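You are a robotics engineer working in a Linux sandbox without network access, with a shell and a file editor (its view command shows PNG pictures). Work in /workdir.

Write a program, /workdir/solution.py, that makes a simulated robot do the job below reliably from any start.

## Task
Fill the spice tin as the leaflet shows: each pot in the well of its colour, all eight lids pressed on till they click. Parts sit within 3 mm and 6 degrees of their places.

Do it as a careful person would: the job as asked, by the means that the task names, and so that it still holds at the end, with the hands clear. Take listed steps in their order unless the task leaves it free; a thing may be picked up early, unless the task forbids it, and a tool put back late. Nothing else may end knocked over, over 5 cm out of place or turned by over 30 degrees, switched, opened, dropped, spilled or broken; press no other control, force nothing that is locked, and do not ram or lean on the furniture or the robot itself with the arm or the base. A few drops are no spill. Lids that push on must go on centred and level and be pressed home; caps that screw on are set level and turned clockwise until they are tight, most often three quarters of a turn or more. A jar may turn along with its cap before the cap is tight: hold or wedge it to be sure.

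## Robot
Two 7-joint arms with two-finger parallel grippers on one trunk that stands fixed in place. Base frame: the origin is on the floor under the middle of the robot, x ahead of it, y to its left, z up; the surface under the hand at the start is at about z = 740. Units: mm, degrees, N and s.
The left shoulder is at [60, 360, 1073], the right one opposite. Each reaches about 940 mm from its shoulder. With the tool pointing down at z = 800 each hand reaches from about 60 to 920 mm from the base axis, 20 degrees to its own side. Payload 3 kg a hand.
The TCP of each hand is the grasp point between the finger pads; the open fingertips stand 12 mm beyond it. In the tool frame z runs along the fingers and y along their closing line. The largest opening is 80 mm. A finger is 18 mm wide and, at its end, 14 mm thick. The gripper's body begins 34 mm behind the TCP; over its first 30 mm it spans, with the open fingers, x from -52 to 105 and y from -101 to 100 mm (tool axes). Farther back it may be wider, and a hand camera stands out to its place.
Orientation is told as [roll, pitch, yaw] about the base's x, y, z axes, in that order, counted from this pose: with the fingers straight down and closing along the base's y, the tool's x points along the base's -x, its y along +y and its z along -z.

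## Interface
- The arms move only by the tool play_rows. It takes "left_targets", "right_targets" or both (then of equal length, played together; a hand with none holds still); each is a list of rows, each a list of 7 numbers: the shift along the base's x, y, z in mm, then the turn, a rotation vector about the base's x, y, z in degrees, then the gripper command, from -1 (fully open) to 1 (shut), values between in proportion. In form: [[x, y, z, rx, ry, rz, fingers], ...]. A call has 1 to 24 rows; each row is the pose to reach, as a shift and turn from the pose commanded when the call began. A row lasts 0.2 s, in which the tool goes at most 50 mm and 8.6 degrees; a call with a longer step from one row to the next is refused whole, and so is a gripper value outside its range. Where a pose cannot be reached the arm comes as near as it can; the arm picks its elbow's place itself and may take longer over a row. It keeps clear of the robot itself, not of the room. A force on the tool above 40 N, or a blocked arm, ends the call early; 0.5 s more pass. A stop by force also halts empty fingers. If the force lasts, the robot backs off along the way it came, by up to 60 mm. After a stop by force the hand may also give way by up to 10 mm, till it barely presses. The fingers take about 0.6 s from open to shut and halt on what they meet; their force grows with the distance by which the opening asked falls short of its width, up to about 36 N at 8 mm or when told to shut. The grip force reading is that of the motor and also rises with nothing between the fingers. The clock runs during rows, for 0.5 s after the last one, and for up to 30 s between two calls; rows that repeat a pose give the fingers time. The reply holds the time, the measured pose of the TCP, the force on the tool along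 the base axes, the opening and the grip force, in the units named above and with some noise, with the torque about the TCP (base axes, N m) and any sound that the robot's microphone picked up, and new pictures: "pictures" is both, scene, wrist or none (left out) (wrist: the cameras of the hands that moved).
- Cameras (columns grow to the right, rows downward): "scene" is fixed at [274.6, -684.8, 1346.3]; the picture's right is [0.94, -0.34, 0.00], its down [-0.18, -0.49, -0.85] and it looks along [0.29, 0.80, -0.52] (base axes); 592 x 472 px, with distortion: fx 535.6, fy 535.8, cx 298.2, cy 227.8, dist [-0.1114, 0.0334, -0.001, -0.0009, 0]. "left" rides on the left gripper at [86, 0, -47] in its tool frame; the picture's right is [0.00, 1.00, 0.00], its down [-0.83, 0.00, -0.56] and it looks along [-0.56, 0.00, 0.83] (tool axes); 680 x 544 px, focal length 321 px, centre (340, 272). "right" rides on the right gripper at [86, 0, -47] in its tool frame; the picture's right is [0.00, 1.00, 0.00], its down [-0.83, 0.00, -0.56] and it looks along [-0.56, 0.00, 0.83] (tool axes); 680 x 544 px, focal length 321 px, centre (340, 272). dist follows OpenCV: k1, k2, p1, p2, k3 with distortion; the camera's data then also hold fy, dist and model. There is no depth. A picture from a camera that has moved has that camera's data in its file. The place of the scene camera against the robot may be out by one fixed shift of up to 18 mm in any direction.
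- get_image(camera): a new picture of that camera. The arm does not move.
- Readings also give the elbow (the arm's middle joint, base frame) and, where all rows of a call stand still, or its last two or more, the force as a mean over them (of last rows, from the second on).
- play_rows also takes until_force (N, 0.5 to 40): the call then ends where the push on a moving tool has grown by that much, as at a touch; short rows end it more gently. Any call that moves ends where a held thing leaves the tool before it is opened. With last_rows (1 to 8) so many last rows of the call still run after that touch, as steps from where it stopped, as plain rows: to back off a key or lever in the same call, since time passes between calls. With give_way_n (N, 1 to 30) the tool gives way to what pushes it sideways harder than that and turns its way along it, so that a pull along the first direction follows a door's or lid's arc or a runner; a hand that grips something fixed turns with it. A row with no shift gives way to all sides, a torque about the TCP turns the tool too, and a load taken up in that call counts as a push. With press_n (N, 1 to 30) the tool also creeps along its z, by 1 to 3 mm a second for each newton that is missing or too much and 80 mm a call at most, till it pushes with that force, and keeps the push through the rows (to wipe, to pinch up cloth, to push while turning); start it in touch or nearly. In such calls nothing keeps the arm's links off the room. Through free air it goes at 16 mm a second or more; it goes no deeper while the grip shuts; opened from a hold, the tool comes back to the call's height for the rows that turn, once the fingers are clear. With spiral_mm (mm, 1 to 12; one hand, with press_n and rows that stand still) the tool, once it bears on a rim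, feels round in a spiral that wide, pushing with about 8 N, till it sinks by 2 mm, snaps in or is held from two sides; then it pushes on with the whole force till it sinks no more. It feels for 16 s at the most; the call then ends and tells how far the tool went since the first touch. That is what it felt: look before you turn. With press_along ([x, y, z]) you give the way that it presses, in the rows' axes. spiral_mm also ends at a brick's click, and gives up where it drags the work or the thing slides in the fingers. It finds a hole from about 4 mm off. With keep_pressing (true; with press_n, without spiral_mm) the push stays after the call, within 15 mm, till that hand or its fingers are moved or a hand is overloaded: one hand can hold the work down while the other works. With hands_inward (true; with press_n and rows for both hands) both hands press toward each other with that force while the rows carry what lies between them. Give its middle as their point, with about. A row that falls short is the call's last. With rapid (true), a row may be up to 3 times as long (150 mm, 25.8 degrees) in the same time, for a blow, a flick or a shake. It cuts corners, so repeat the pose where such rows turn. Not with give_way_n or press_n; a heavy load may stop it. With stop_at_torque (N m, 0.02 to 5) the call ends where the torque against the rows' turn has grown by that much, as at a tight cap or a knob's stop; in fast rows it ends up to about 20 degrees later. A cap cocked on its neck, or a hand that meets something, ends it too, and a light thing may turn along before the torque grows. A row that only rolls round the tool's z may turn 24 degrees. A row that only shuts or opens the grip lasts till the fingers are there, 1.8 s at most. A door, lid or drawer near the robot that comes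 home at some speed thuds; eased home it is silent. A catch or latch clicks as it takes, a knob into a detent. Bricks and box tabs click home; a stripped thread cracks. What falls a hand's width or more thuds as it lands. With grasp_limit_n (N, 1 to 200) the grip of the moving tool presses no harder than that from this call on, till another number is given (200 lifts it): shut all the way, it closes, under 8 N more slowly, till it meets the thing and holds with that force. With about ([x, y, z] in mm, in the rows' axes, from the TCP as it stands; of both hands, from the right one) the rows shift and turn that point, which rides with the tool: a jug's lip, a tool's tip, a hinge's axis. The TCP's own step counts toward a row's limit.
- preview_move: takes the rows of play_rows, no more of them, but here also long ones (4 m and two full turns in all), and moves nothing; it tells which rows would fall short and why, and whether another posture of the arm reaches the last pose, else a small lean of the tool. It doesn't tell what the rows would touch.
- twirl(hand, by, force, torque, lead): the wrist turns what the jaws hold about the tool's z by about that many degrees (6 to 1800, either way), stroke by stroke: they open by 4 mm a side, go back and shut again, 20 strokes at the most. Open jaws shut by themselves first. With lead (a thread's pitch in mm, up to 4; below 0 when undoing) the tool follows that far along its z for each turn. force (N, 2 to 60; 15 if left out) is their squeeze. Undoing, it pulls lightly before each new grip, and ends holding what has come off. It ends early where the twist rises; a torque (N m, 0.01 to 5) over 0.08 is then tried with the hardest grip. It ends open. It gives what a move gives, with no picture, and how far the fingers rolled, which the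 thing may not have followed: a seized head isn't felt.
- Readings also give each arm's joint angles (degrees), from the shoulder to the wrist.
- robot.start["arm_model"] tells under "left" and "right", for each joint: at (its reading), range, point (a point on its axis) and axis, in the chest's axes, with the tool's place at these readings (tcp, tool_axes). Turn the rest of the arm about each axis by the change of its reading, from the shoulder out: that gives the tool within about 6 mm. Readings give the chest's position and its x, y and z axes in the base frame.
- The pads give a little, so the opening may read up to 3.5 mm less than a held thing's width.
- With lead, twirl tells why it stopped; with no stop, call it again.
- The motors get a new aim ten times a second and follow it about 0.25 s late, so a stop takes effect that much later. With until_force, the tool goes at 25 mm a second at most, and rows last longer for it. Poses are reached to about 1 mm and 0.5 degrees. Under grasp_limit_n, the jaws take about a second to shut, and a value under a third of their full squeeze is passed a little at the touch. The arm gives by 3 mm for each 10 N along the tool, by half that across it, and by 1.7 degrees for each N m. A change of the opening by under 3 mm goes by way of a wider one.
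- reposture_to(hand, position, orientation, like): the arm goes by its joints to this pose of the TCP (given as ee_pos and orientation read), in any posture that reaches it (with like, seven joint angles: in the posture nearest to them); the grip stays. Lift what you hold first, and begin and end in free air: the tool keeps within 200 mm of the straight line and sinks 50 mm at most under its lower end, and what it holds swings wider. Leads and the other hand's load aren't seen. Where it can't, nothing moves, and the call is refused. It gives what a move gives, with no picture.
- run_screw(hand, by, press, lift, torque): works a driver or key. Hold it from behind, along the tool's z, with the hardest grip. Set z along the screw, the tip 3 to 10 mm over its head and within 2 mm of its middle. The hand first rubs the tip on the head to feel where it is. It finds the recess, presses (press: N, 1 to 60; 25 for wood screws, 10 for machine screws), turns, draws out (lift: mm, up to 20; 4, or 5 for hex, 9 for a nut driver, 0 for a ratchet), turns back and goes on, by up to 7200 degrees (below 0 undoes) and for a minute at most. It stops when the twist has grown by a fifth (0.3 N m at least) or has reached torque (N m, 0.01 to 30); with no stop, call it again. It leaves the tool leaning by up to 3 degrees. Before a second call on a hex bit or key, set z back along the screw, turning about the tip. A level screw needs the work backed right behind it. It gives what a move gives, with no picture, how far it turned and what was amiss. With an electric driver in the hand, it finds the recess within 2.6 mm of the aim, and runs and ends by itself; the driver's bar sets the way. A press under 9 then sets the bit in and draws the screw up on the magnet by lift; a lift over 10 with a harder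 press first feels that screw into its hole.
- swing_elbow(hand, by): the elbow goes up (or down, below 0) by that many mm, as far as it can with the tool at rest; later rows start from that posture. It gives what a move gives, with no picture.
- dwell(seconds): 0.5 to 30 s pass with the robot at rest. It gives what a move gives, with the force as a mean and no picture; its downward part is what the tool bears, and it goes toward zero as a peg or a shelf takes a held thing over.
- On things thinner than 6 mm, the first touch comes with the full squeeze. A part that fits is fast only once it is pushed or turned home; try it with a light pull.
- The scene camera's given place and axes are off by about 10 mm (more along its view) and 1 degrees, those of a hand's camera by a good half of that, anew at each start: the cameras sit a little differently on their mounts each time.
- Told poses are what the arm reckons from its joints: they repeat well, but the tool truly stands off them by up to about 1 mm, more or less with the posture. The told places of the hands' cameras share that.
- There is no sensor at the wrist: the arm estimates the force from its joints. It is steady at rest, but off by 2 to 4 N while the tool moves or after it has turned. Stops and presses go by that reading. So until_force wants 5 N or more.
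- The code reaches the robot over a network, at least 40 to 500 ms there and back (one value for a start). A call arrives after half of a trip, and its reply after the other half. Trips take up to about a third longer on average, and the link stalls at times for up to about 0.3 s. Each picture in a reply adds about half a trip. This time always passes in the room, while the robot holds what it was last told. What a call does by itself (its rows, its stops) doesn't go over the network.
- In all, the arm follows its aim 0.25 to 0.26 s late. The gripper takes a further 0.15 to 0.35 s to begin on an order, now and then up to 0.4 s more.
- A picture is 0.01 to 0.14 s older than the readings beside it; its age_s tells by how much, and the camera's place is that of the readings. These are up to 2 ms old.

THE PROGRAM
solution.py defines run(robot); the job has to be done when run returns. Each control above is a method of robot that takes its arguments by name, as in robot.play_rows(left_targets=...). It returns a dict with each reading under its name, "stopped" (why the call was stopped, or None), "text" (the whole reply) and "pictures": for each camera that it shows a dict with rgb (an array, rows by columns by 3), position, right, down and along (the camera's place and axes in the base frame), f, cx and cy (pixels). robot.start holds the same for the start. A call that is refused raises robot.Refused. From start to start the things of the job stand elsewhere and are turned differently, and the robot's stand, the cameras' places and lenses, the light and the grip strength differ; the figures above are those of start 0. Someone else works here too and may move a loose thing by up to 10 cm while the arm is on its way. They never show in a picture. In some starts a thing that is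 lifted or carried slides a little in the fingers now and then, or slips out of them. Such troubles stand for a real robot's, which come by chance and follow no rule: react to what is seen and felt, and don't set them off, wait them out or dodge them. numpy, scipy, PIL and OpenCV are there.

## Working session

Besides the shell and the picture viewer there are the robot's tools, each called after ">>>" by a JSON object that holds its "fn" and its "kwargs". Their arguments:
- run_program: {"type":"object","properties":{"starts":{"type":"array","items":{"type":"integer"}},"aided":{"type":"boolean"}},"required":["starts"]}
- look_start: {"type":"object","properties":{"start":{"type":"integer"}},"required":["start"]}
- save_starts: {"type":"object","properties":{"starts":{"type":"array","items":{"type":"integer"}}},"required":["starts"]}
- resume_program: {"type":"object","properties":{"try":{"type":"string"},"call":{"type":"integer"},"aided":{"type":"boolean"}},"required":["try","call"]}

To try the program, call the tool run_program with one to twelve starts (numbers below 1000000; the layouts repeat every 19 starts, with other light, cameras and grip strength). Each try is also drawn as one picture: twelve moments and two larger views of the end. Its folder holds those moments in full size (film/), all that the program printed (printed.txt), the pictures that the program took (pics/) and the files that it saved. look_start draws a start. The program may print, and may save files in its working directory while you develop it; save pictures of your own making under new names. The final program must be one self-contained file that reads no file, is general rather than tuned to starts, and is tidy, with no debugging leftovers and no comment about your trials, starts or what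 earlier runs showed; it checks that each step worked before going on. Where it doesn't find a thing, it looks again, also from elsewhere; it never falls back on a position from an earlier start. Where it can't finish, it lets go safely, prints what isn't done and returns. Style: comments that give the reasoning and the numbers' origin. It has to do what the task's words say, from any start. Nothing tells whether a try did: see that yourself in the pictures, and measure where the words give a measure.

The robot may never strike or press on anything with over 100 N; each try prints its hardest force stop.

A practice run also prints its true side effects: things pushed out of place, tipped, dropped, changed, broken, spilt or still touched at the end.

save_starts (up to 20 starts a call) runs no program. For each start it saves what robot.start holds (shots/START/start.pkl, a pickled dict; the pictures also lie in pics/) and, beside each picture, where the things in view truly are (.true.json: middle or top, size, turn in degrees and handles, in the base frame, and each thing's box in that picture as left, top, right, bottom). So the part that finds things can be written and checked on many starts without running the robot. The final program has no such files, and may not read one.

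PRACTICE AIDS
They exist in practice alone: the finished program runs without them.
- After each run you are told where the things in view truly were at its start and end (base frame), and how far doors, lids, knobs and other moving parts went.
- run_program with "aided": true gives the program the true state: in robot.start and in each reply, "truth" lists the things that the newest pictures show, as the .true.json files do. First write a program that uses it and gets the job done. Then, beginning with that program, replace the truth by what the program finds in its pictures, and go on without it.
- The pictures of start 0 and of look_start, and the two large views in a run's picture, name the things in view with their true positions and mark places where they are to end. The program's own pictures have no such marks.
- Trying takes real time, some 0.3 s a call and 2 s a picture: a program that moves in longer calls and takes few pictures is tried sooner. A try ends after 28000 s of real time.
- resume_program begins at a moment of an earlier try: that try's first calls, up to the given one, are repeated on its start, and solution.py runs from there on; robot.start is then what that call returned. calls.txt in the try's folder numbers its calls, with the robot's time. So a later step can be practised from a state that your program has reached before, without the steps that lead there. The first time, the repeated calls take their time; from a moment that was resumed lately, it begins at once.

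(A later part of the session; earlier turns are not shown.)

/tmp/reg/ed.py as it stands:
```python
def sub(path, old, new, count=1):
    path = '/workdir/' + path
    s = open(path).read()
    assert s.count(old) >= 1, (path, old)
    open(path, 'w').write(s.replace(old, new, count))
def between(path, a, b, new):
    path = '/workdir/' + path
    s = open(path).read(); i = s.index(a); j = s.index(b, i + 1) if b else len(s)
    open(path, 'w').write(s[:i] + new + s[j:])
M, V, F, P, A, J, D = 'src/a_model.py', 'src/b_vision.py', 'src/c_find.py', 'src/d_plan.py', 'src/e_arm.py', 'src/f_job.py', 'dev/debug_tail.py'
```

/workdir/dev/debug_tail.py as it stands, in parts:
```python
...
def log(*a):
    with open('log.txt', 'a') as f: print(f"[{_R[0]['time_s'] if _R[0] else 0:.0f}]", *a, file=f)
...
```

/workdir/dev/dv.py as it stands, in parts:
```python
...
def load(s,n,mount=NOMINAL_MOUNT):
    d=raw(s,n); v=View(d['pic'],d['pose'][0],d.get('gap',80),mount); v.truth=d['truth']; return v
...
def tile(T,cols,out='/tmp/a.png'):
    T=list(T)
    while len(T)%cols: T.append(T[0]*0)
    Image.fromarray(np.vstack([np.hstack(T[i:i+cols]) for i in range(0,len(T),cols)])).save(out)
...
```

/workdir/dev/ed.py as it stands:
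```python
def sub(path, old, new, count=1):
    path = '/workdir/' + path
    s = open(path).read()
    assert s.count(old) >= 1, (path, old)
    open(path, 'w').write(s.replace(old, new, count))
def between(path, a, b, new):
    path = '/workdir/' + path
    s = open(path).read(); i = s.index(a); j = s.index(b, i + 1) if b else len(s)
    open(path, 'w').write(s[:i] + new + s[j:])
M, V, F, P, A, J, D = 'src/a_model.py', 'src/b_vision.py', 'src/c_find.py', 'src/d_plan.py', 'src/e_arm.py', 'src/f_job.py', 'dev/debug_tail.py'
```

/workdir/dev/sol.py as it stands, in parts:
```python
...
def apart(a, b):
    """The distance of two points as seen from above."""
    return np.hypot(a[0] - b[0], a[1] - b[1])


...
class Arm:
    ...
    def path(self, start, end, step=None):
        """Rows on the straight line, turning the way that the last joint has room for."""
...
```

>>> {"fn": "run_program", "kwargs": {"starts": [155,156,157,158,159,160,161,162,163,164,165,166]}}

```text
start 155: the program ran to its end; ended at 963 s after 551 calls; force stops 0; side effects: none; picture: runs/027_start155/film.png
truly, at the start (base frame, mm): round spice tin middle [685.0, 80.0, 790.0], turned -90.0 degrees; salt pot middle [589.0, 427.0, 771.0], turned 51.0 degrees; chilli pot middle [453.0, -156.0, 759.0], turned -26.0 degrees; turmeric pot middle [512.0, 173.0, 771.0], turned 68.0 degrees; mustard pot middle [435.0, 171.0, 759.0], turned 70.0 degrees; curry leaf pot middle [543.0, -120.0, 771.0], turned 37.0 degrees; dal pot middle [595.0, 324.0, 771.0], turned -33.0 degrees; cumin pot middle [505.0, -44.0, 771.0], turned -3.0 degrees; small steel measure middle [782.0, 285.0, 757.0], turned -60.0 degrees; purple measure middle [729.0, -72.0, 759.0], turned 0.0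 degrees; notched inner plate middle [765.0, 469.0, 762.0], turned 76.0 degrees; pot lid middle [517.0, 314.0, 764.0], turned -90.0 degrees; pot lid middle [505.0, 72.0, 764.0], turned 36.0 degrees; pot lid middle [431.0, 385.0, 752.0], turned 14.0 degrees; pot lid middle [430.0, 251.0, 752.0], turned -69.0 degrees; pot lid middle [423.0, -241.0, 752.0], turned -114.0 degrees
truly, at the end (base frame, mm): round spice tin middle [686.0, 80.0, 790.0], turned -90.0 degrees; small steel measure middle [645.0, 79.0, 822.0], turned -90.0 degrees; purple measure middle [728.0, 82.0, 824.0], turned -90.0 degrees; notched inner plate middle [686.0, 80.0, 824.0], turned -90.0 degrees; big round lid middle [686.0, 80.0, 842.0], turned -69.0 degrees
purple measure: it slipped out of the fingers
The tin is filled and shut.

start 156: the program ran to its end; ended at 1011 s after 518 calls; force stops 0; side effects: none; picture: runs/027_start156/film.png
truly, at the start (base frame, mm): round spice tin middle [679.0, 142.0, 790.0], turned -90.0 degrees; salt pot middle [562.0, 523.0, 771.0], turned -109.0 degrees; chilli pot middle [426.0, -35.0, 759.0], turned 1.0 degrees; turmeric pot middle [453.0, 50.0, 759.0], turned 143.0 degrees; mustard pot middle [450.0, 501.0, 759.0], turned 103.0 degrees; curry leaf pot middle [560.0, -44.0, 771.0], turned -144.0 degrees; dal pot middle [526.0, 342.0, 771.0], turned 157.0 degrees; cumin pot middle [555.0, -343.0, 759.0], turned 156.0 degrees; small steel measure middle [699.0, 283.0, 757.0], turned -3.0 degrees; purple measure middle [678.0, 2.0, 759.0], turned 178.0 degrees; notched inner plate middle [734.0, 500.0, 762.0], turned -12.0 degrees; pot lid middle [428.0, 366.0, 752.0], turned -55.0 degrees; pot lid middle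 [434.0, 139.0, 752.0], turned -121.0 degrees; pot lid middle [419.0, 263.0, 752.0], turned 154.0 degrees; pot lid middle [427.0, -184.0, 752.0], turned 53.0 degrees; pot lid middle [522.0, 192.0, 764.0], turned 108.0 degrees
truly, at the end (base frame, mm): round spice tin middle [680.0, 142.0, 790.0], turned -90.0 degrees; small steel measure middle [638.0, 141.0, 822.0], turned -90.0 degrees; purple measure middle [722.0, 144.0, 824.0], turned -90.0 degrees; notched inner plate middle [680.0, 142.0, 824.0], turned -90.0 degrees; big round lid middle [680.0, 142.0, 842.0], turned -67.0 degrees
mustard pot's lid: it is not where it was
The tin is filled and shut.

start 157: the program ran to its end; ended at 894 s after 513 calls; force stops 0; side effects: none; picture: runs/027_start157/film.png
truly, at the start (base frame, mm): round spice tin middle [685.0, 80.0, 790.0], turned -90.0 degrees; salt pot middle [506.0, 548.0, 759.0], turned 23.0 degrees; chilli pot middle [611.0, -65.0, 771.0], turned 5.0 degrees; turmeric pot middle [437.0, 170.0, 759.0], turned 179.0 degrees; mustard pot middle [445.0, 97.0, 759.0], turned -89.0 degrees; curry leaf pot middle [435.0, -316.0, 759.0], turned 83.0 degrees; dal pot middle [470.0, 452.0, 767.0], turned -134.0 degrees; cumin pot middle [433.0, -219.0, 759.0], turned -124.0 degrees; small steel measure middle [581.0, 342.0, 757.0], turned -173.0 degrees; purple measure middle [729.0, -72.0, 759.0], turned 0.0 degrees; notched inner plate middle [787.0, 461.0, 762.0], turned 133.0 degrees; pot lid middle [595.0, 247.0, 764.0], turned -90.0 degrees; pot lid middle [517.0, 158.0, 764.0], turned -90.0 degrees; pot lid middle [517.0, 80.0, 764.0], turned -90.0 degrees; pot lid middle [438.0, 282.0, 752.0], turned 83.0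 degrees; pot lid middle [465.0, -15.0, 759.0], turned -51.0 degrees
truly, at the end (base frame, mm): round spice tin middle [685.0, 80.0, 790.0], turned -90.0 degrees; small steel measure middle [643.0, 79.0, 822.0], turned -90.0 degrees; purple measure middle [727.0, 83.0, 824.0], turned -90.0 degrees; notched inner plate middle [685.0, 81.0, 824.0], turned -90.0 degrees; big round lid middle [685.0, 80.0, 842.0], turned -69.0 degrees
The tin is filled and shut.

start 158: the program ran to its end; ended at 1164 s after 527 calls; force stops 0; side effects: none; picture: runs/027_start158/film.png
truly, at the start (base frame, mm): round spice tin middle [735.0, 180.0, 790.0], turned -90.0 degrees; salt pot middle [644.0, 330.0, 771.0], turned -53.0 degrees; chilli pot middle [596.0, -104.0, 771.0], turned 20.0 degrees; turmeric pot middle [484.0, 546.0, 759.0], turned 138.0 degrees; mustard pot middle [556.0, 422.0, 771.0], turned 90.0 degrees; curry leaf pot middle [510.0, -128.0, 765.0], turned 166.0 degrees; dal pot middle [571.0, 633.0, 765.0], turned 77.0 degrees; cumin pot middle [484.0, 125.0, 759.0], turned 92.0 degrees; small steel measure middle [771.0, 361.0, 757.0], turned -4.0 degrees; purple measure middle [685.0, 11.0, 759.0], turned -174.0 degrees; notched inner plate middle [751.0, 518.0, 762.0], turned 97.0 degrees; pot lid middle [468.0, 364.0, 752.0], turned -73.0 degrees; pot lid middle [567.0, 258.0, 764.0], turned -90.0 degrees; pot lid middle [482.0, 248.0, 752.0], turned 43.0 degrees; pot lid middle [820.0, 34.0, 764.0], turned 88.0 degrees; pot lid middle [479.0, 13.0, 752.0], turned -81.0 degrees
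truly, at the end (base frame, mm): round spice tin middle [735.0, 180.0, 790.0], turned -90.0 degrees; small steel measure middle [692.0, 178.0, 822.0], turned -89.0 degrees; purple measure middle [778.0, 181.0, 824.0], turned -89.0 degrees; notched inner plate middle [735.0, 179.0, 824.0], turned -89.0 degrees; big round lid middle [735.0, 180.0, 842.0], turned 175.0 degrees
turmeric pot's lid: it is not where it was
The tin is filled and shut.

start 159: the program ran to its end; ended at 981 s after 450 calls; force stops 0; side effects: none; picture: runs/027_start159/film.png
truly, at the start (base frame, mm): round spice tin middle [685.0, 180.0, 790.0], turned -90.0 degrees; salt pot middle [425.0, 322.0, 759.0], turned 125.0 degrees; chilli pot middle [520.0, 0.0, 771.0], turned -148.0 degrees; turmeric pot middle [427.0, 534.0, 759.0], turned -98.0 degrees; mustard pot middle [518.0, 522.0, 771.0], turned 6.0 degrees; curry leaf pot middle [624.0, 20.0, 771.0], turned -151.0 degrees; dal pot middle [504.0, 376.0, 771.0], turned 112.0 degrees; cumin pot middle [424.0, 114.0, 759.0], turned -124.0 degrees; small steel measure middle [763.0, 406.0, 757.0], turned -131.0 degrees; purple measure middle [729.0, 28.0, 759.0], turned 0.0 degrees; notched inner plate middle [726.0, 583.0, 762.0], turned 12.0 degrees; pot lid middle [425.0, 452.0, 752.0], turned -164.0 degrees; pot lid middle [422.0, -67.0, 752.0], turned 28.0 degrees; pot lid middle [444.0, 209.0, 752.0], turned 148.0 degrees; pot lid middle [536.0, -140.0, 764.0], turned 142.0 degrees; pot lid middle [433.0, 25.0, 752.0], turned -76.0 degrees
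truly, at the end (base frame, mm): round spice tin middle [685.0, 180.0, 790.0], turned -90.0 degrees; small steel measure middle [641.0, 179.0, 822.0], turned -90.0 degrees; purple measure middle [726.0, 181.0, 824.0], turned -91.0 degrees; notched inner plate middle [684.0, 179.0, 824.0], turned -90.0 degrees; big round lid middle [685.0, 180.0, 842.0], turned -64.0 degrees
The tin is filled and shut.

start 160: the program ran to its end; ended at 1023 s after 467 calls; force stops 0; side effects: none; picture: runs/027_start160/film.png
truly, at the start (base frame, mm): round spice tin middle [722.0, -27.0, 790.0], turned -1.0 degrees; salt pot middle [482.0, 219.0, 759.0], turned 80.0 degrees; chilli pot middle [468.0, -223.0, 759.0], turned -129.0 degrees; turmeric pot middle [604.0, 167.0, 771.0], turned 2.0 degrees; mustard pot middle [572.0, 465.0, 759.0], turned -92.0 degrees; curry leaf pot middle [599.0, -190.0, 771.0], turned -61.0 degrees; dal pot middle [709.0, 147.0, 771.0], turned -98.0 degrees; cumin pot middle [587.0, -505.0, 759.0], turned -12.0 degrees; small steel measure middle [799.0, 195.0, 757.0], turned -48.0 degrees; purple measure middle [758.0, -179.0, 759.0], turned -168.0 degrees; notched inner plate middle [744.0, 408.0, 762.0], turned 150.0 degrees; pot lid middle [478.0, 311.0, 752.0], turned 168.0 degrees; pot lid middle [475.0, -30.0, 752.0], turned -2.0 degrees; pot lid middle [559.0, 48.0, 764.0], turned -172.0 degrees; pot lid middle [562.0, -35.0, 764.0], turned 121.0 degrees; pot lid middle [481.0, -129.0, 752.0], turned 146.0 degrees
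truly, at the end (base frame, mm): round spice tin middle [723.0, -27.0, 790.0], turned -1.0 degrees; small steel measure middle [722.0, -69.0, 822.0], turned 0.0 degrees; purple measure middle [721.0, 15.0, 824.0], turned -1.0 degrees; notched inner plate middle [723.0, -27.0, 824.0], turned -1.0 degrees; big round lid middle [723.0, -27.0, 842.0], turned -67.0 degrees
The tin is filled and shut.

start 161: the program ran to its end; ended at 1030 s after 548 calls; force stops 0; side effects: none; picture: runs/027_start161/film.png
truly, at the start (base frame, mm): round spice tin middle [735.0, 130.0, 790.0], turned -90.0 degrees; salt pot middle [643.0, 599.0, 759.0], turned -45.0 degrees; chilli pot middle [489.0, -149.0, 759.0], turned 110.0 degrees; turmeric pot middle [677.0, 414.0, 771.0], turned -117.0 degrees; mustard pot middle [490.0, 218.0, 759.0], turned 166.0 degrees; curry leaf pot middle [608.0, -127.0, 771.0], turned 134.0 degrees; dal pot middle [546.0, 536.0, 771.0], turned 83.0 degrees; cumin pot middle [483.0, -19.0, 759.0], turned -4.0 degrees; small steel measure middle [782.0, 282.0, 757.0], turned 0.0 degrees; purple measure middle [779.0, -22.0, 759.0], turned 0.0 degrees; notched inner plate middle [848.0, 478.0, 762.0], turned 74.0 degrees; pot lid middle [674.0, 296.0, 764.0], turned -26.0 degrees; pot lid middle [659.0, 494.0, 764.0], turned -164.0 degrees; pot lid middle [569.0, 215.0, 764.0], turned -20.0 degrees; pot lid middle [472.0, 357.0, 752.0], turned 136.0 degrees; pot lid middle [523.0, 68.0, 761.0], turned -126.0 degrees
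truly, at the end (base frame, mm): round spice tin middle [736.0, 130.0, 790.0], turned -90.0 degrees; small steel measure middle [694.0, 129.0, 822.0], turned -91.0 degrees; purple measure middle [777.0, 132.0, 824.0], turned -90.0 degrees; notched inner plate middle [735.0, 130.0, 824.0], turned -90.0 degrees; big round lid middle [736.0, 130.0, 842.0], turned -68.0 degrees
mustard pot's lid: it is not where it was
steel measure: it is not seen to sit right
The tin is filled and shut.

start 162: the program ran to its end; ended at 1098 s after 571 calls; force stops 0; side effects: none; picture: runs/027_start162/film.png
truly, at the start (base frame, mm): round spice tin middle [785.0, 230.0, 790.0], turned -90.0 degrees; salt pot middle [645.0, 516.0, 771.0], turned -135.0 degrees; chilli pot middle [548.0, -36.0, 759.0], turned -166.0 degrees; turmeric pot middle [527.0, 416.0, 759.0], turned -76.0 degrees; mustard pot middle [524.0, 257.0, 759.0], turned 56.0 degrees; curry leaf pot middle [740.0, -247.0, 759.0], turned 71.0 degrees; dal pot middle [574.0, 709.0, 759.0], turned 177.0 degrees; cumin pot middle [668.0, -98.0, 771.0], turned -159.0 degrees; small steel measure middle [915.0, 276.0, 757.0], turned 87.0 degrees; purple measure middle [829.0, 78.0, 759.0], turned 0.0 degrees; notched inner plate middle [805.0, 625.0, 762.0], turned -5.0 degrees; pot lid middle [540.0, 525.0, 752.0], turned -25.0 degrees; pot lid middle [614.0, 368.0, 764.0], turned -143.0 degrees; pot lid middle [628.0, 213.0, 764.0], turned 158.0 degrees; pot lid middle [541.0, 40.0, 752.0], turned 89.0 degrees; pot lid middle [536.0, 151.0, 752.0], turned 95.0 degrees
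truly, at the end (base frame, mm): round spice tin middle [784.0, 230.0, 790.0], turned -88.0 degrees; big round lid middle [784.0, 230.0, 842.0], turned -57.0 degrees
dal pot: it is not where it was
The tin is filled and shut.

start 163: the program ran to its end; ended at 1349 s after 636 calls; force stops 0; side effects: none; picture: runs/027_start163/film.png
truly, at the start (base frame, mm): round spice tin middle [785.0, 130.0, 790.0], turned -90.0 degrees; salt pot middle [564.0, 595.0, 759.0], turned -15.0 degrees; chilli pot middle [621.0, -55.0, 771.0], turned 166.0 degrees; turmeric pot middle [656.0, 316.0, 771.0], turned 84.0 degrees; mustard pot middle [736.0, 305.0, 771.0], turned 96.0 degrees; curry leaf pot middle [662.0, -244.0, 771.0], turned -12.0 degrees; dal pot middle [540.0, 251.0, 759.0], turned -112.0 degrees; cumin pot middle [542.0, -159.0, 759.0], turned -169.0 degrees; small steel measure middle [541.0, 466.0, 752.0], turned 161.0 degrees; purple measure middle [829.0, -22.0, 759.0], turned 0.0 degrees; notched inner plate middle [747.0, 475.0, 762.0], turned -164.0 degrees; pot lid middle [556.0, 373.0, 758.0], turned 34.0 degrees; pot lid middle [538.0, -2.0, 752.0], turned 22.0 degrees; pot lid middle [605.0, 99.0, 764.0], turned 1.0 degrees; pot lid middle [643.0, -139.0, 764.0], turned -78.0 degrees; pot lid middle [523.0, 86.0, 752.0], turned 143.0 degrees
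truly, at the end (base frame, mm): round spice tin middle [785.0, 133.0, 790.0], turned -90.0 degrees; big round lid middle [785.0, 133.0, 842.0], turned -64.0 degrees
dal pot: it slipped out of the fingers
inner plate: it did not go home
The tin is filled and shut.

start 164: the program ran to its end; ended at 1045 s after 496 calls; force stops 0; side effects: none; picture: runs/027_start164/film.png
truly, at the start (base frame, mm): round spice tin middle [688.0, 14.0, 790.0], turned 5.0 degrees; salt pot middle [571.0, 503.0, 759.0], turned -125.0 degrees; chilli pot middle [432.0, -163.0, 759.0], turned -27.0 degrees; turmeric pot middle [418.0, 29.0, 759.0], turned 88.0 degrees; mustard pot middle [443.0, 347.0, 759.0], turned -28.0 degrees; curry leaf pot middle [569.0, -202.0, 771.0], turned -10.0 degrees; dal pot middle [563.0, 398.0, 771.0], turned 19.0 degrees; cumin pot middle [508.0, -285.0, 771.0], turned 65.0 degrees; small steel measure middle [740.0, 240.0, 757.0], turned 18.0 degrees; purple measure middle [431.0, -268.0, 747.0], turned 95.0 degrees; notched inner plate middle [743.0, 408.0, 762.0], turned 160.0 degrees; pot lid middle [434.0, 462.0, 752.0], turned -22.0 degrees; pot lid middle [638.0, 194.0, 764.0], turned 5.0 degrees; pot lid middle [556.0, 268.0, 764.0], turned 160.0 degrees; pot lid middle [517.0, -85.0, 764.0], turned 166.0 degrees; pot lid middle [424.0, -64.0, 752.0], turned 149.0 degrees
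truly, at the end (base frame, mm): round spice tin middle [688.0, 15.0, 790.0], turned 5.0 degrees; small steel measure middle [693.0, -27.0, 822.0], turned 5.0 degrees; purple measure middle [682.0, 56.0, 824.0], turned 5.0 degrees; notched inner plate middle [688.0, 14.0, 824.0], turned 5.0 degrees; big round lid middle [688.0, 15.0, 842.0], turned -66.0 degrees
curry leaf pot: it is not where it was
The tin is filled and shut.

start 165: the program ran to its end; ended at 867 s after 471 calls; force stops 0; side effects: none; picture: runs/027_start165/film.png
truly, at the start (base frame, mm): round spice tin middle [785.0, 80.0, 790.0], turned -90.0 degrees; salt pot middle [530.0, 406.0, 759.0], turned -5.0 degrees; chilli pot middle [658.0, -231.0, 771.0], turned -154.0 degrees; turmeric pot middle [617.0, 236.0, 771.0], turned -90.0 degrees; mustard pot middle [889.0, 306.0, 771.0], turned 103.0 degrees; curry leaf pot middle [532.0, -132.0, 759.0], turned 26.0 degrees; dal pot middle [522.0, 268.0, 759.0], turned 134.0 degrees; cumin pot middle [731.0, -79.0, 771.0], turned 60.0 degrees; small steel measure middle [784.0, 276.0, 757.0], turned 25.0 degrees; purple measure middle [834.0, -78.0, 759.0], turned 170.0 degrees; notched inner plate middle [706.0, 487.0, 762.0], turned 31.0 degrees; pot lid middle [527.0, 476.0, 752.0], turned -180.0 degrees; pot lid middle [530.0, 112.0, 752.0], turned -104.0 degrees; pot lid middle [633.0, 143.0, 764.0], turned -48.0 degrees; pot lid middle [594.0, -51.0, 764.0], turned 169.0 degrees; pot lid middle [535.0, -365.0, 752.0], turned -46.0 degrees
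truly, at the end (base frame, mm): round spice tin middle [785.0, 82.0, 790.0], turned -91.0 degrees; small steel measure middle [744.0, 81.0, 822.0], turned -91.0 degrees; purple measure middle [828.0, 83.0, 824.0], turned -90.0 degrees; notched inner plate middle [786.0, 82.0, 824.0], turned -91.0 degrees; big round lid middle [785.0, 82.0, 842.0], turned -69.0 degrees
The tin is filled and shut.

start 166: the program ran to its end; ended at 1006 s after 532 calls; force stops 0; side effects: none; picture: runs/027_start166/film.png
truly, at the start (base frame, mm): round spice tin middle [685.0, 180.0, 790.0], turned -90.0 degrees; salt pot middle [539.0, 651.0, 759.0], turned 38.0 degrees; chilli pot middle [537.0, 32.0, 771.0], turned -149.0 degrees; turmeric pot middle [438.0, 493.0, 759.0], turned -137.0 degrees; mustard pot middle [612.0, 331.0, 771.0], turned -71.0 degrees; curry leaf pot middle [544.0, -295.0, 759.0], turned 25.0 degrees; dal pot middle [426.0, 378.0, 759.0], turned -96.0 degrees; cumin pot middle [422.0, 111.0, 759.0], turned -3.0 degrees; small steel measure middle [741.0, 352.0, 757.0], turned -3.0 degrees; purple measure middle [694.0, 31.0, 759.0], turned 14.0 degrees; notched inner plate middle [714.0, 533.0, 762.0], turned -3.0 degrees; pot lid middle [424.0, 582.0, 752.0], turned -45.0 degrees; pot lid middle [459.0, 268.0, 758.0], turned -72.0 degrees; pot lid middle [508.0, 151.0, 764.0], turned 114.0 degrees; pot lid middle [505.0, 359.0, 764.0], turned -41.0 degrees; pot lid middle [419.0, 15.0, 752.0], turned -70.0 degrees
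truly, at the end (base frame, mm): round spice tin middle [685.0, 180.0, 790.0], turned -90.0 degrees; small steel measure middle [645.0, 178.0, 822.0], turned -90.0 degrees; purple measure middle [729.0, 181.0, 824.0], turned -91.0 degrees; notched inner plate middle [686.0, 179.0, 824.0], turned -90.0 degrees; big round lid middle [685.0, 180.0, 842.0], turned 115.0 degrees
curry leaf pot: it is not where it was
The tin is filled and shut.
```

```bash
cd /workdir; ls runs/027_start163/pics | tail -4; cat runs/027_start163/pics/$(ls runs/027_start163/pics | grep json | tail -1) | head -c 600; echo; tail -5 runs/027_start163/calls.txt | cut -c1-250; cat runs/027_start163/printed.txt; sed -n 1,60p dev/dv.py
```

```text
680_left.json
680_left.png
687_left.json
687_left.png
{"position": [696.4, 161.4, 971.2], "right": [0.3053, 0.9523, 0.003], "down": [0.6811, -0.2206, 0.6982], "along": [0.6655, -0.2112, -0.7159], "f": 321.1, "cx": 340.0, "cy": 272.0, "age_s": 0.046}
632 1340.1 s get_image
633 1342.6 s play_rows
634 1345.8 s play_rows
635 1347.7 s play_rows
636 1348.9 s swing_elbow
dal pot: it slipped out of the fingers
inner plate: it did not go home
The tin is filled and shut.
import sys; sys.path.insert(0,'/workdir/dev')
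from sol import *
import pickle
from PIL import Image
np.set_printoptions(suppress=True,linewidth=200,precision=2)
def raw(s,n): return pickle.load(open(f'/workdir/data/{s}/{n}.pkl','rb'))
def load(s,n,mount=NOMINAL_MOUNT):
    d=raw(s,n); v=View(d['pic'],d['pose'][0],d.get('gap',80),mount); v.truth=d['truth']; return v
def draw(v,things,c=None,hw=60,size=450,others=(),flip=True,dots=True,txt=''):
    if c is None: uv=np.array([340,272.]); k=size/680
    else: uv=v.project(np.array(c,float)); k=size/2/(hw*v.focal/v.camera.local(c)[2])
    s=-k if flip else k
    M=np.array([[s,0,size/2-s*uv[0]],[0,s,size/2-s*uv[1]]])
    im=cv2.warpAffine(v.rgb,M,(size,size),flags=cv2.INTER_CUBIC); im=(255*(im/255.)**.75).astype(np.uint8)
    for j,t in enumerate(things if dots else []):
        P=outline(t,v,[o for o in others if o is not t])[0]
        if len(P):
          for q in v.project(t.pose.apply(P))@M[:,:2].T+M[:,2]:
            cv2.circle(im,(int(q[0]*4),int(q[1]*4)),4,[(255,0,0),(0,255,0),(0,255,255),(255,0,255),(255,255,0),(0,0,255)][j%6],-1,cv2.LINE_AA,2)
    if txt: cv2.putText(im,txt,(4,16),0,.5,(255,255,0))
    return im
def tile(T,cols,out='/tmp/a.png'):
    T=list(T)
    while len(T)%cols: T.append(T[0]*0)
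    Image.fromarray(np.vstack([np.hstack(T[i:i+cols]) for i in range(0,len(T),cols)])).save(out)
def mload(s,n):
    return load(s,n,Pose(*pickle.load(open('/workdir/dev/mounts.pkl','rb'))[s,raw(s,n)['hand'][0]]))
SURVEY=[f's{h}{i}' for h in 'lr' for i in range(6)]+['hl','hr']
def truths(s):
    T={}
    for n in SURVEY+['t0','t1','t2']:
        for t in raw(s,n)['truth']: T[t['name'],round(t['centre'][0]/1),round(t['centre'][1]/1)]=t
    U=[]
    for t in T.values():
        if not any(u['name']==t['name'] and apart(u['centre'],t['centre'])<5 for u in U): U.append(t)
    return U
SHAPES={'tin':TIN,'pot lid':POT_LID,'inner plate':PLATE,'big lid':BIG_LID,'purple measure':PURPLE,'steel measure':STEEL}
def mk(t): return Thing(t[0],SHAPES.get(t[0],POT),Pose(t[1],t[2]))
def rv(run,n):
    import glob
    d=pickle.load(open(f'/workdir/runs/{run}/v{n:03d}.pkl','rb')); pic=dict(d['pic']); pic['rgb']=cv2.imdecode(pic['rgb'],1)
    v=View(pic,d['tcp'],d['gap'],Pose(*d['mount'])); v.truth=d['truth']; v.n=n; v.run=run; v.side=d['side']
    v.load=mk(d['load']) if d['load'] else None; v.world=[mk(t) for t in d['world']]; v.done=d['done']
    v.held=v.load.at(v.hand@v.load.pose) if v.load else None
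    return v
def job_at(run,n):
    """A Job with the recorded state of that picture, without a robot."""
    class R: start={}
    d=pickle.load(open(f'/workdir/runs/{run}/v{n:03d}.pkl','rb')); j=Job(R); W=[mk(t) for t in d['world']]
    j.tin=W.pop(0)
    for slot,done in zip(j.slots,d['done']):
        if done: slot.filled=bool(W.pop(0))
    j.loose=W; j.room=Room.__new__(Room); j.room.middle=d['room']; j.room.snags=[]; return j
```

View /workdir/runs/027_start163/film.png

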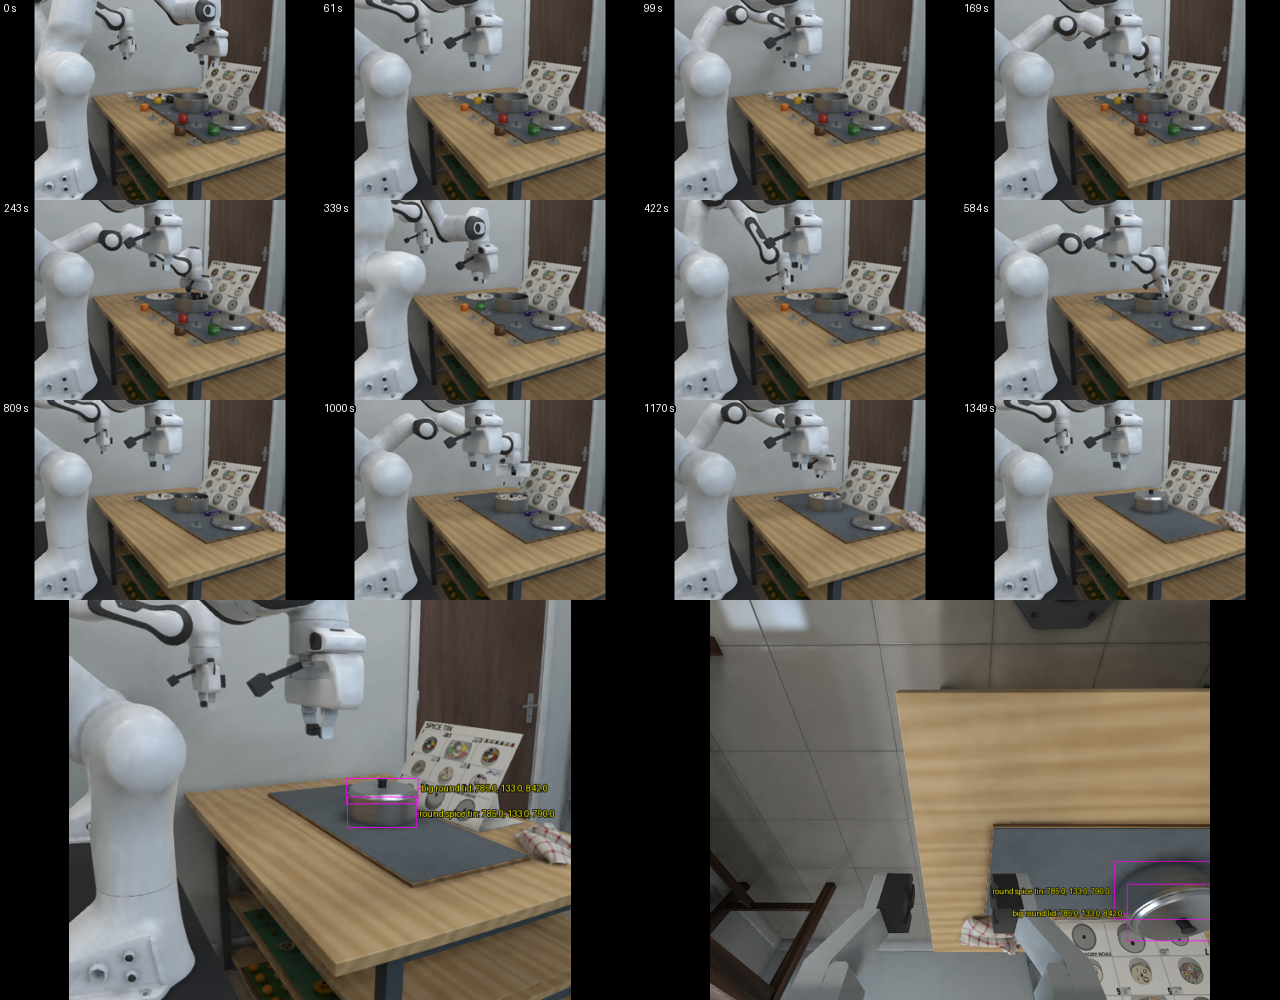

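```bash
cd /workdir; cat > dev/inside.py <<'E'
"""inside.py RUN start:x,y ... : the tin from above before the first pot, before the plate, before the big lid."""
import sys,glob,json; sys.path.insert(0,'/workdir/dev')
from dv import *
def flat(f,c,z,n=212):
    d=json.load(open(f)); im=np.array(Image.open(f[:-4]+'png').convert('RGB'))
    g=np.linspace(112,-112,n); P=np.dstack([c[0]+g[:,None]+0*g,c[1]+g+0*g[:,None],np.full((n,n),z)])-d['position']
    q=P@np.array([d['right'],d['down'],d['along']]).T; uv=np.float32(q[...,:2]/q[...,2:]*d['f']+(d['cx'],d['cy']))
    return cv2.remap(im,uv,None,cv2.INTER_LINEAR)
T=[]
for a in sys.argv[2:]:
    s,c=a.split(':'); c=np.array(eval(c),float)
    F=sorted((f for f in glob.glob(f'/workdir/runs/{sys.argv[1]}_start{s}/pics/*.json') if 'scene' not in f and 'true' not in f),key=lambda f:int(f.split('/')[-1].split('_')[0]))
    D=[json.load(open(f)) for f in F]
    def aim(d,z): p,a=np.array(d['position']),np.array(d['along']); return p+a*(z-p[2])/a[2]
    V=[i for i,d in enumerate(D) if abs(d['position'][2]-989)<4 and abs(d['along'][2]+.827)<.01 and apart(aim(d,863),c)<95]
    def sat(i):
        im=cv2.cvtColor(flat(F[i],c,790),cv2.COLOR_RGB2HSV)[25:-25,25:-25]; return ((im[...,1]>130)&(im[...,2]>50)).mean()
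    pairs=[i for i in V if i-1 in V]
    pots=[i for i in pairs if sat(i)>.1]
    first=min(range(2,24),key=lambda i:apart(D[i]['position'],c)+np.mean(flat(F[i],c,756).sum(2)==0)*1e3+.5*apart(aim(D[i],756),c))
    ims=[flat(F[first],c,756),flat(F[pots[-1] if pots else pairs[0]],c,792),flat(F[pairs[-1]],c,822)]
    ims=[(255*(x/255.)**.75).astype(np.uint8) for x in ims]
    cv2.putText(ims[0],s,(2,14),0,.5,(255,255,0)); T+=ims
tile(T,6)
E
python3 dev/inside.py 027 155:685,80 156:680,142 157:685,80 158:735,180 159:685,180 160:722,-27 161:735,130 162:785,230 163:785,131 164:688,14 165:785,81 166:685,180
```

```text
(no output)
```

View /tmp/a.png

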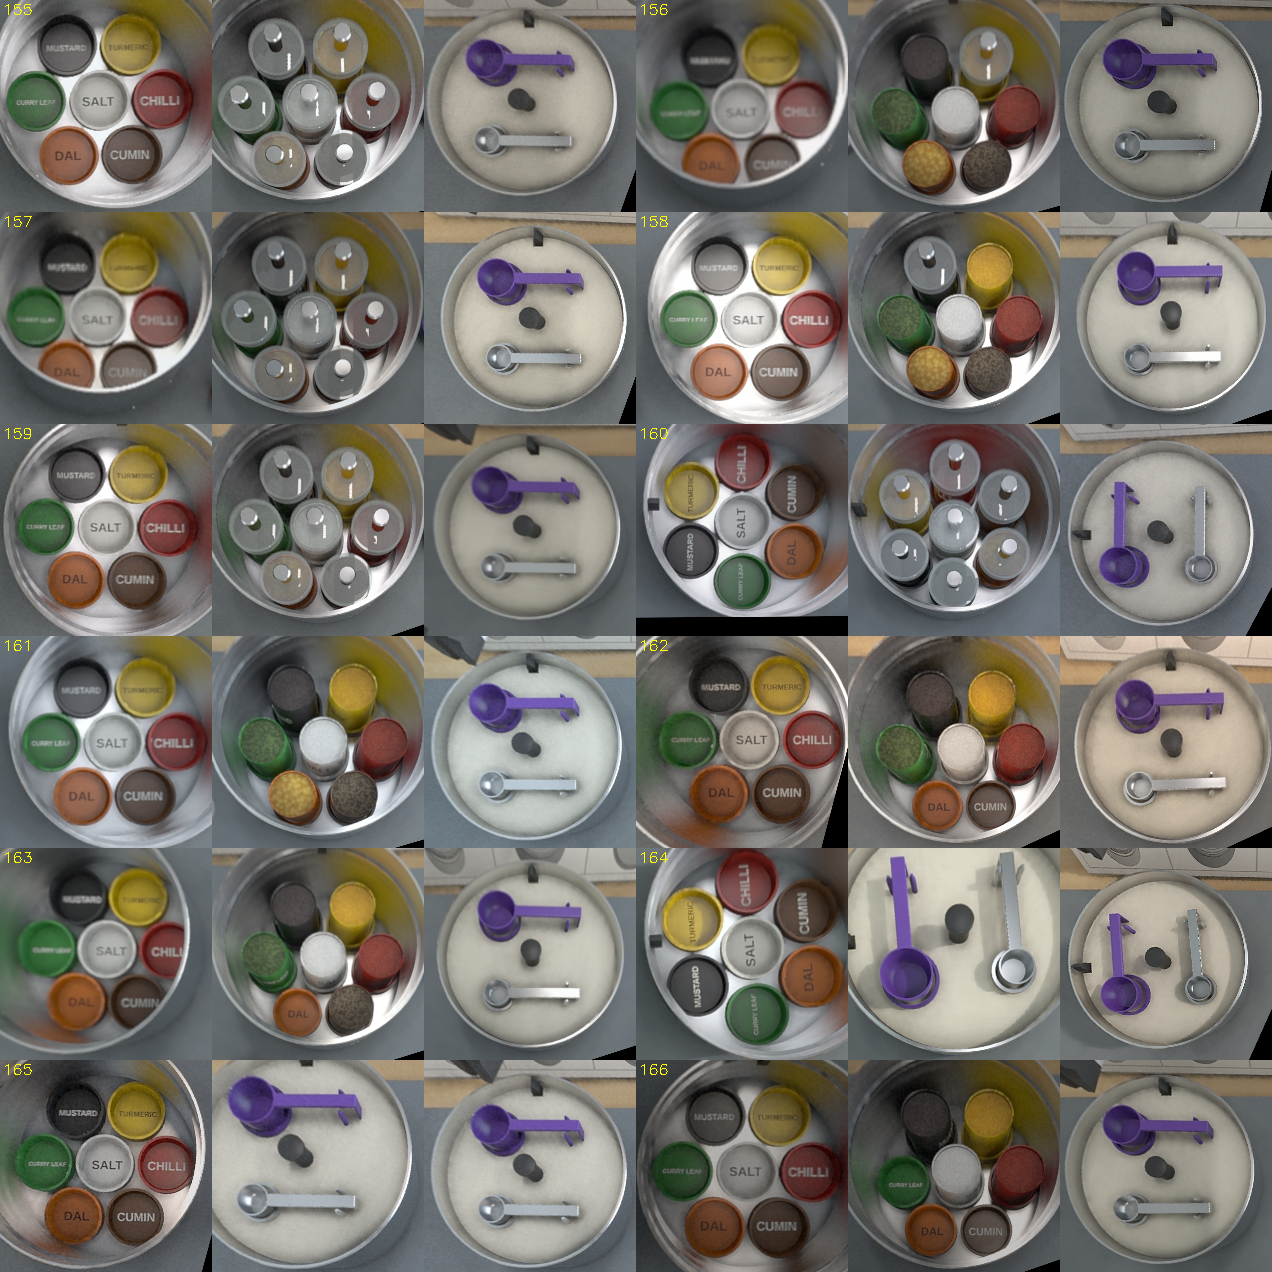

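```bash
cd /workdir; python3 - <<'E'
import sys; sys.path.insert(0,'dev')
from ed import *
p='dev/inside.py'
sub(p,"im=cv2.cvtColor(flat(F[i],c,790),cv2.COLOR_RGB2HSV)[25:-25,25:-25]; return ((im[...,1]>130)&(im[...,2]>50)).mean()","im=cv2.GaussianBlur(flat(F[i],c,805),(0,0),1)[45:-45,45:-45].astype(float).sum(2); return (abs(np.log((im+9)/np.median(im+9)))<.07).mean()")
sub(p,"pots=[i for i in pairs if sat(i)>.1]","pots=[i for i in pairs if sat(i)<.45]; print(s,[round(sat(i),2).item() for i in pairs])")
E
python3 dev/inside.py 027 155:685,80 156:680,142 157:685,80 158:735,180 159:685,180 160:722,-27 161:735,130 162:785,230 163:785,131 164:688,14 165:785,81 166:685,180
```

```text
155 [0.28, 0.59, 0.59, 0.59, 0.41, 0.27, 0.25, 0.25]
156 [0.13, 0.13, 0.27, 0.56, 0.25, 0.11, 0.17, 0.18]
157 [0.28, 0.71, 0.35, 0.19, 0.15, 0.2]
158 [0.1, 0.1, 0.27, 0.51, 0.35, 0.15]
159 [0.28, 0.54, 0.33, 0.18, 0.19, 0.21]
160 [0.31, 0.48, 0.28, 0.26, 0.3, 0.22]
161 [0.14, 0.14, 0.3, 0.59, 0.24, 0.17, 0.17, 0.17, 0.18, 0.2, 0.21]
162 [0.13, 0.13, 0.3, 0.58, 0.23, 0.18, 0.18]
163 [0.14, 0.28, 0.28, 0.26, 0.28, 0.49, 0.51, 0.35, 0.21, 0.14, 0.15]
164 [0.09, 0.31, 0.62, 0.33, 0.14, 0.15, 0.11]
165 [0.28, 0.53, 0.18, 0.16, 0.15]
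166 [0.08, 0.08, 0.27, 0.52, 0.28, 0.13, 0.26, 0.21]
```

View /tmp/a.png

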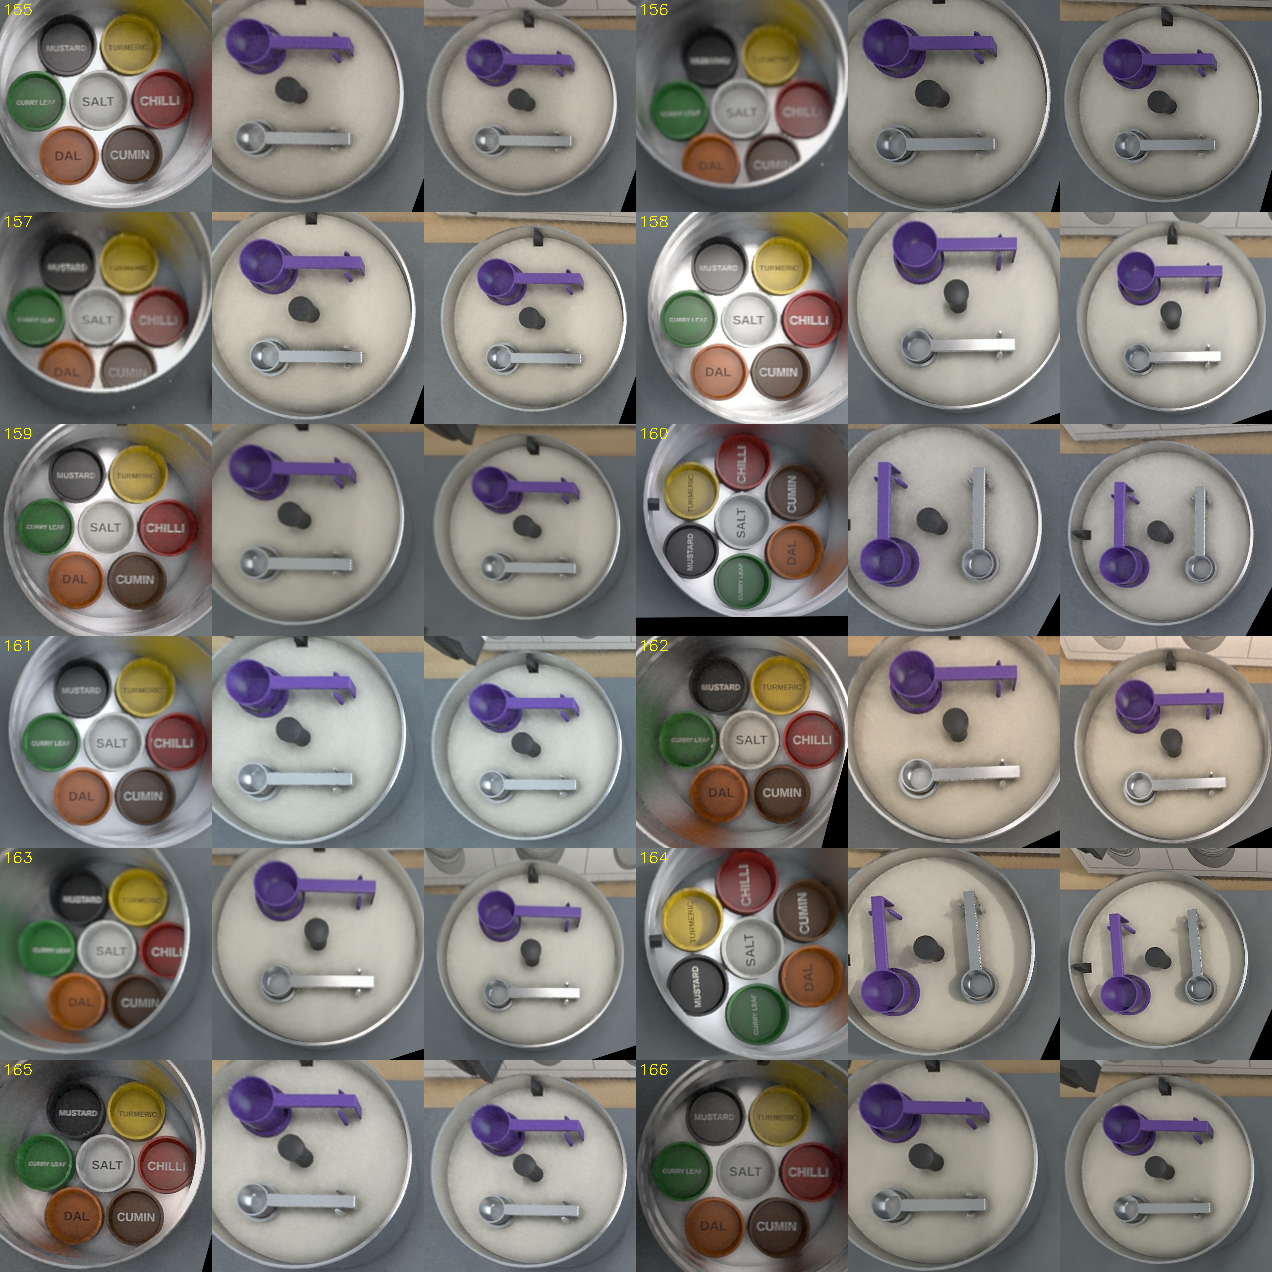

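```bash
cd /workdir; sed -i 's/pots=\[i for i in pairs if sat(i)<.45\].*/pots=list(itertools.takewhile(lambda i:sat(i)<.42,pairs))/' dev/inside.py
python3 dev/inside.py 027 155:685,80 156:680,142 157:685,80 158:735,180 159:685,180 160:722,-27 161:735,130 162:785,230 163:785,131 164:688,14 165:785,81 166:685,180
```

```text
(no output)
```

View /tmp/a.png

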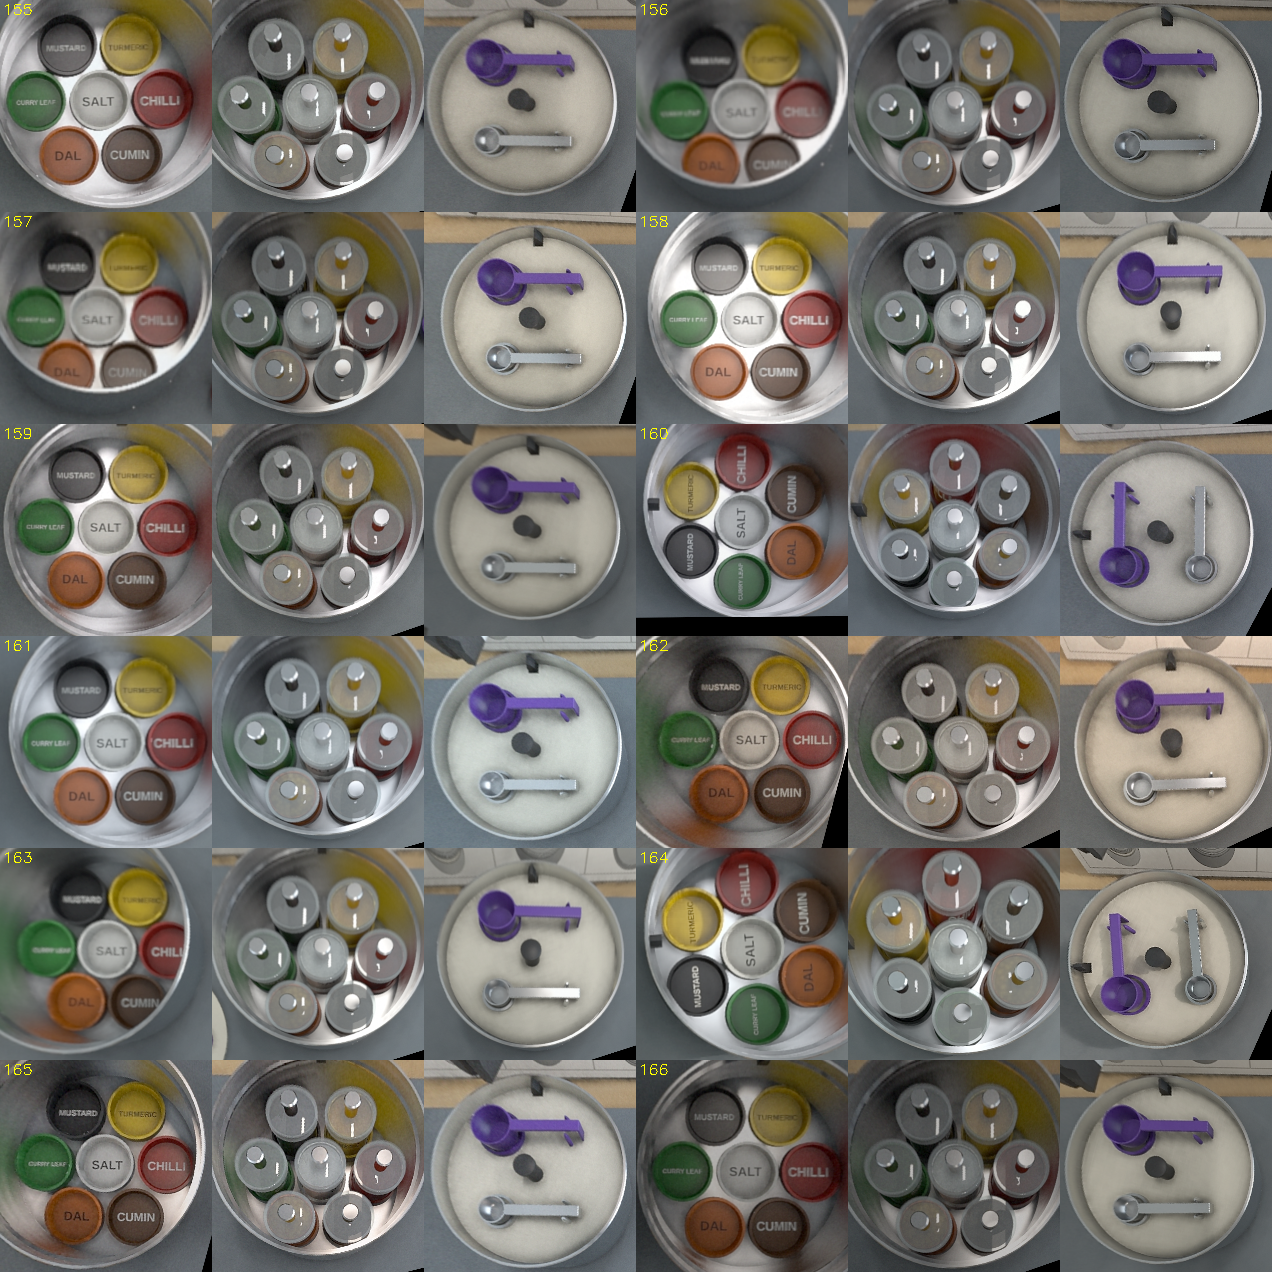

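```bash
cd /workdir; cat > dev/strip.py <<'E'
import sys,glob,json; sys.path.insert(0,'/workdir/dev')
from dv import *
F=sorted((f for f in glob.glob(f'/workdir/runs/{sys.argv[1]}/pics/*.png')),key=lambda f:int(f.split('/')[-1].split('_')[0]))
a,b=int(sys.argv[2]),int(sys.argv[3]); T=[]
for f in F[a:b]:
    im=cv2.resize(np.array(Image.open(f).convert('RGB'))[::-1,::-1][20:400,100:580].copy(),(312,247),interpolation=cv2.INTER_AREA)
    cv2.putText(im,f.split('/')[-1][:-4],(2,14),0,.5,(255,255,0)); T.append(im)
tile(T,4,sys.argv[4] if len(sys.argv)>4 else '/tmp/a.png')
E
python3 dev/strip.py 027_start161 -34 -6
```

```text
(no output)
```

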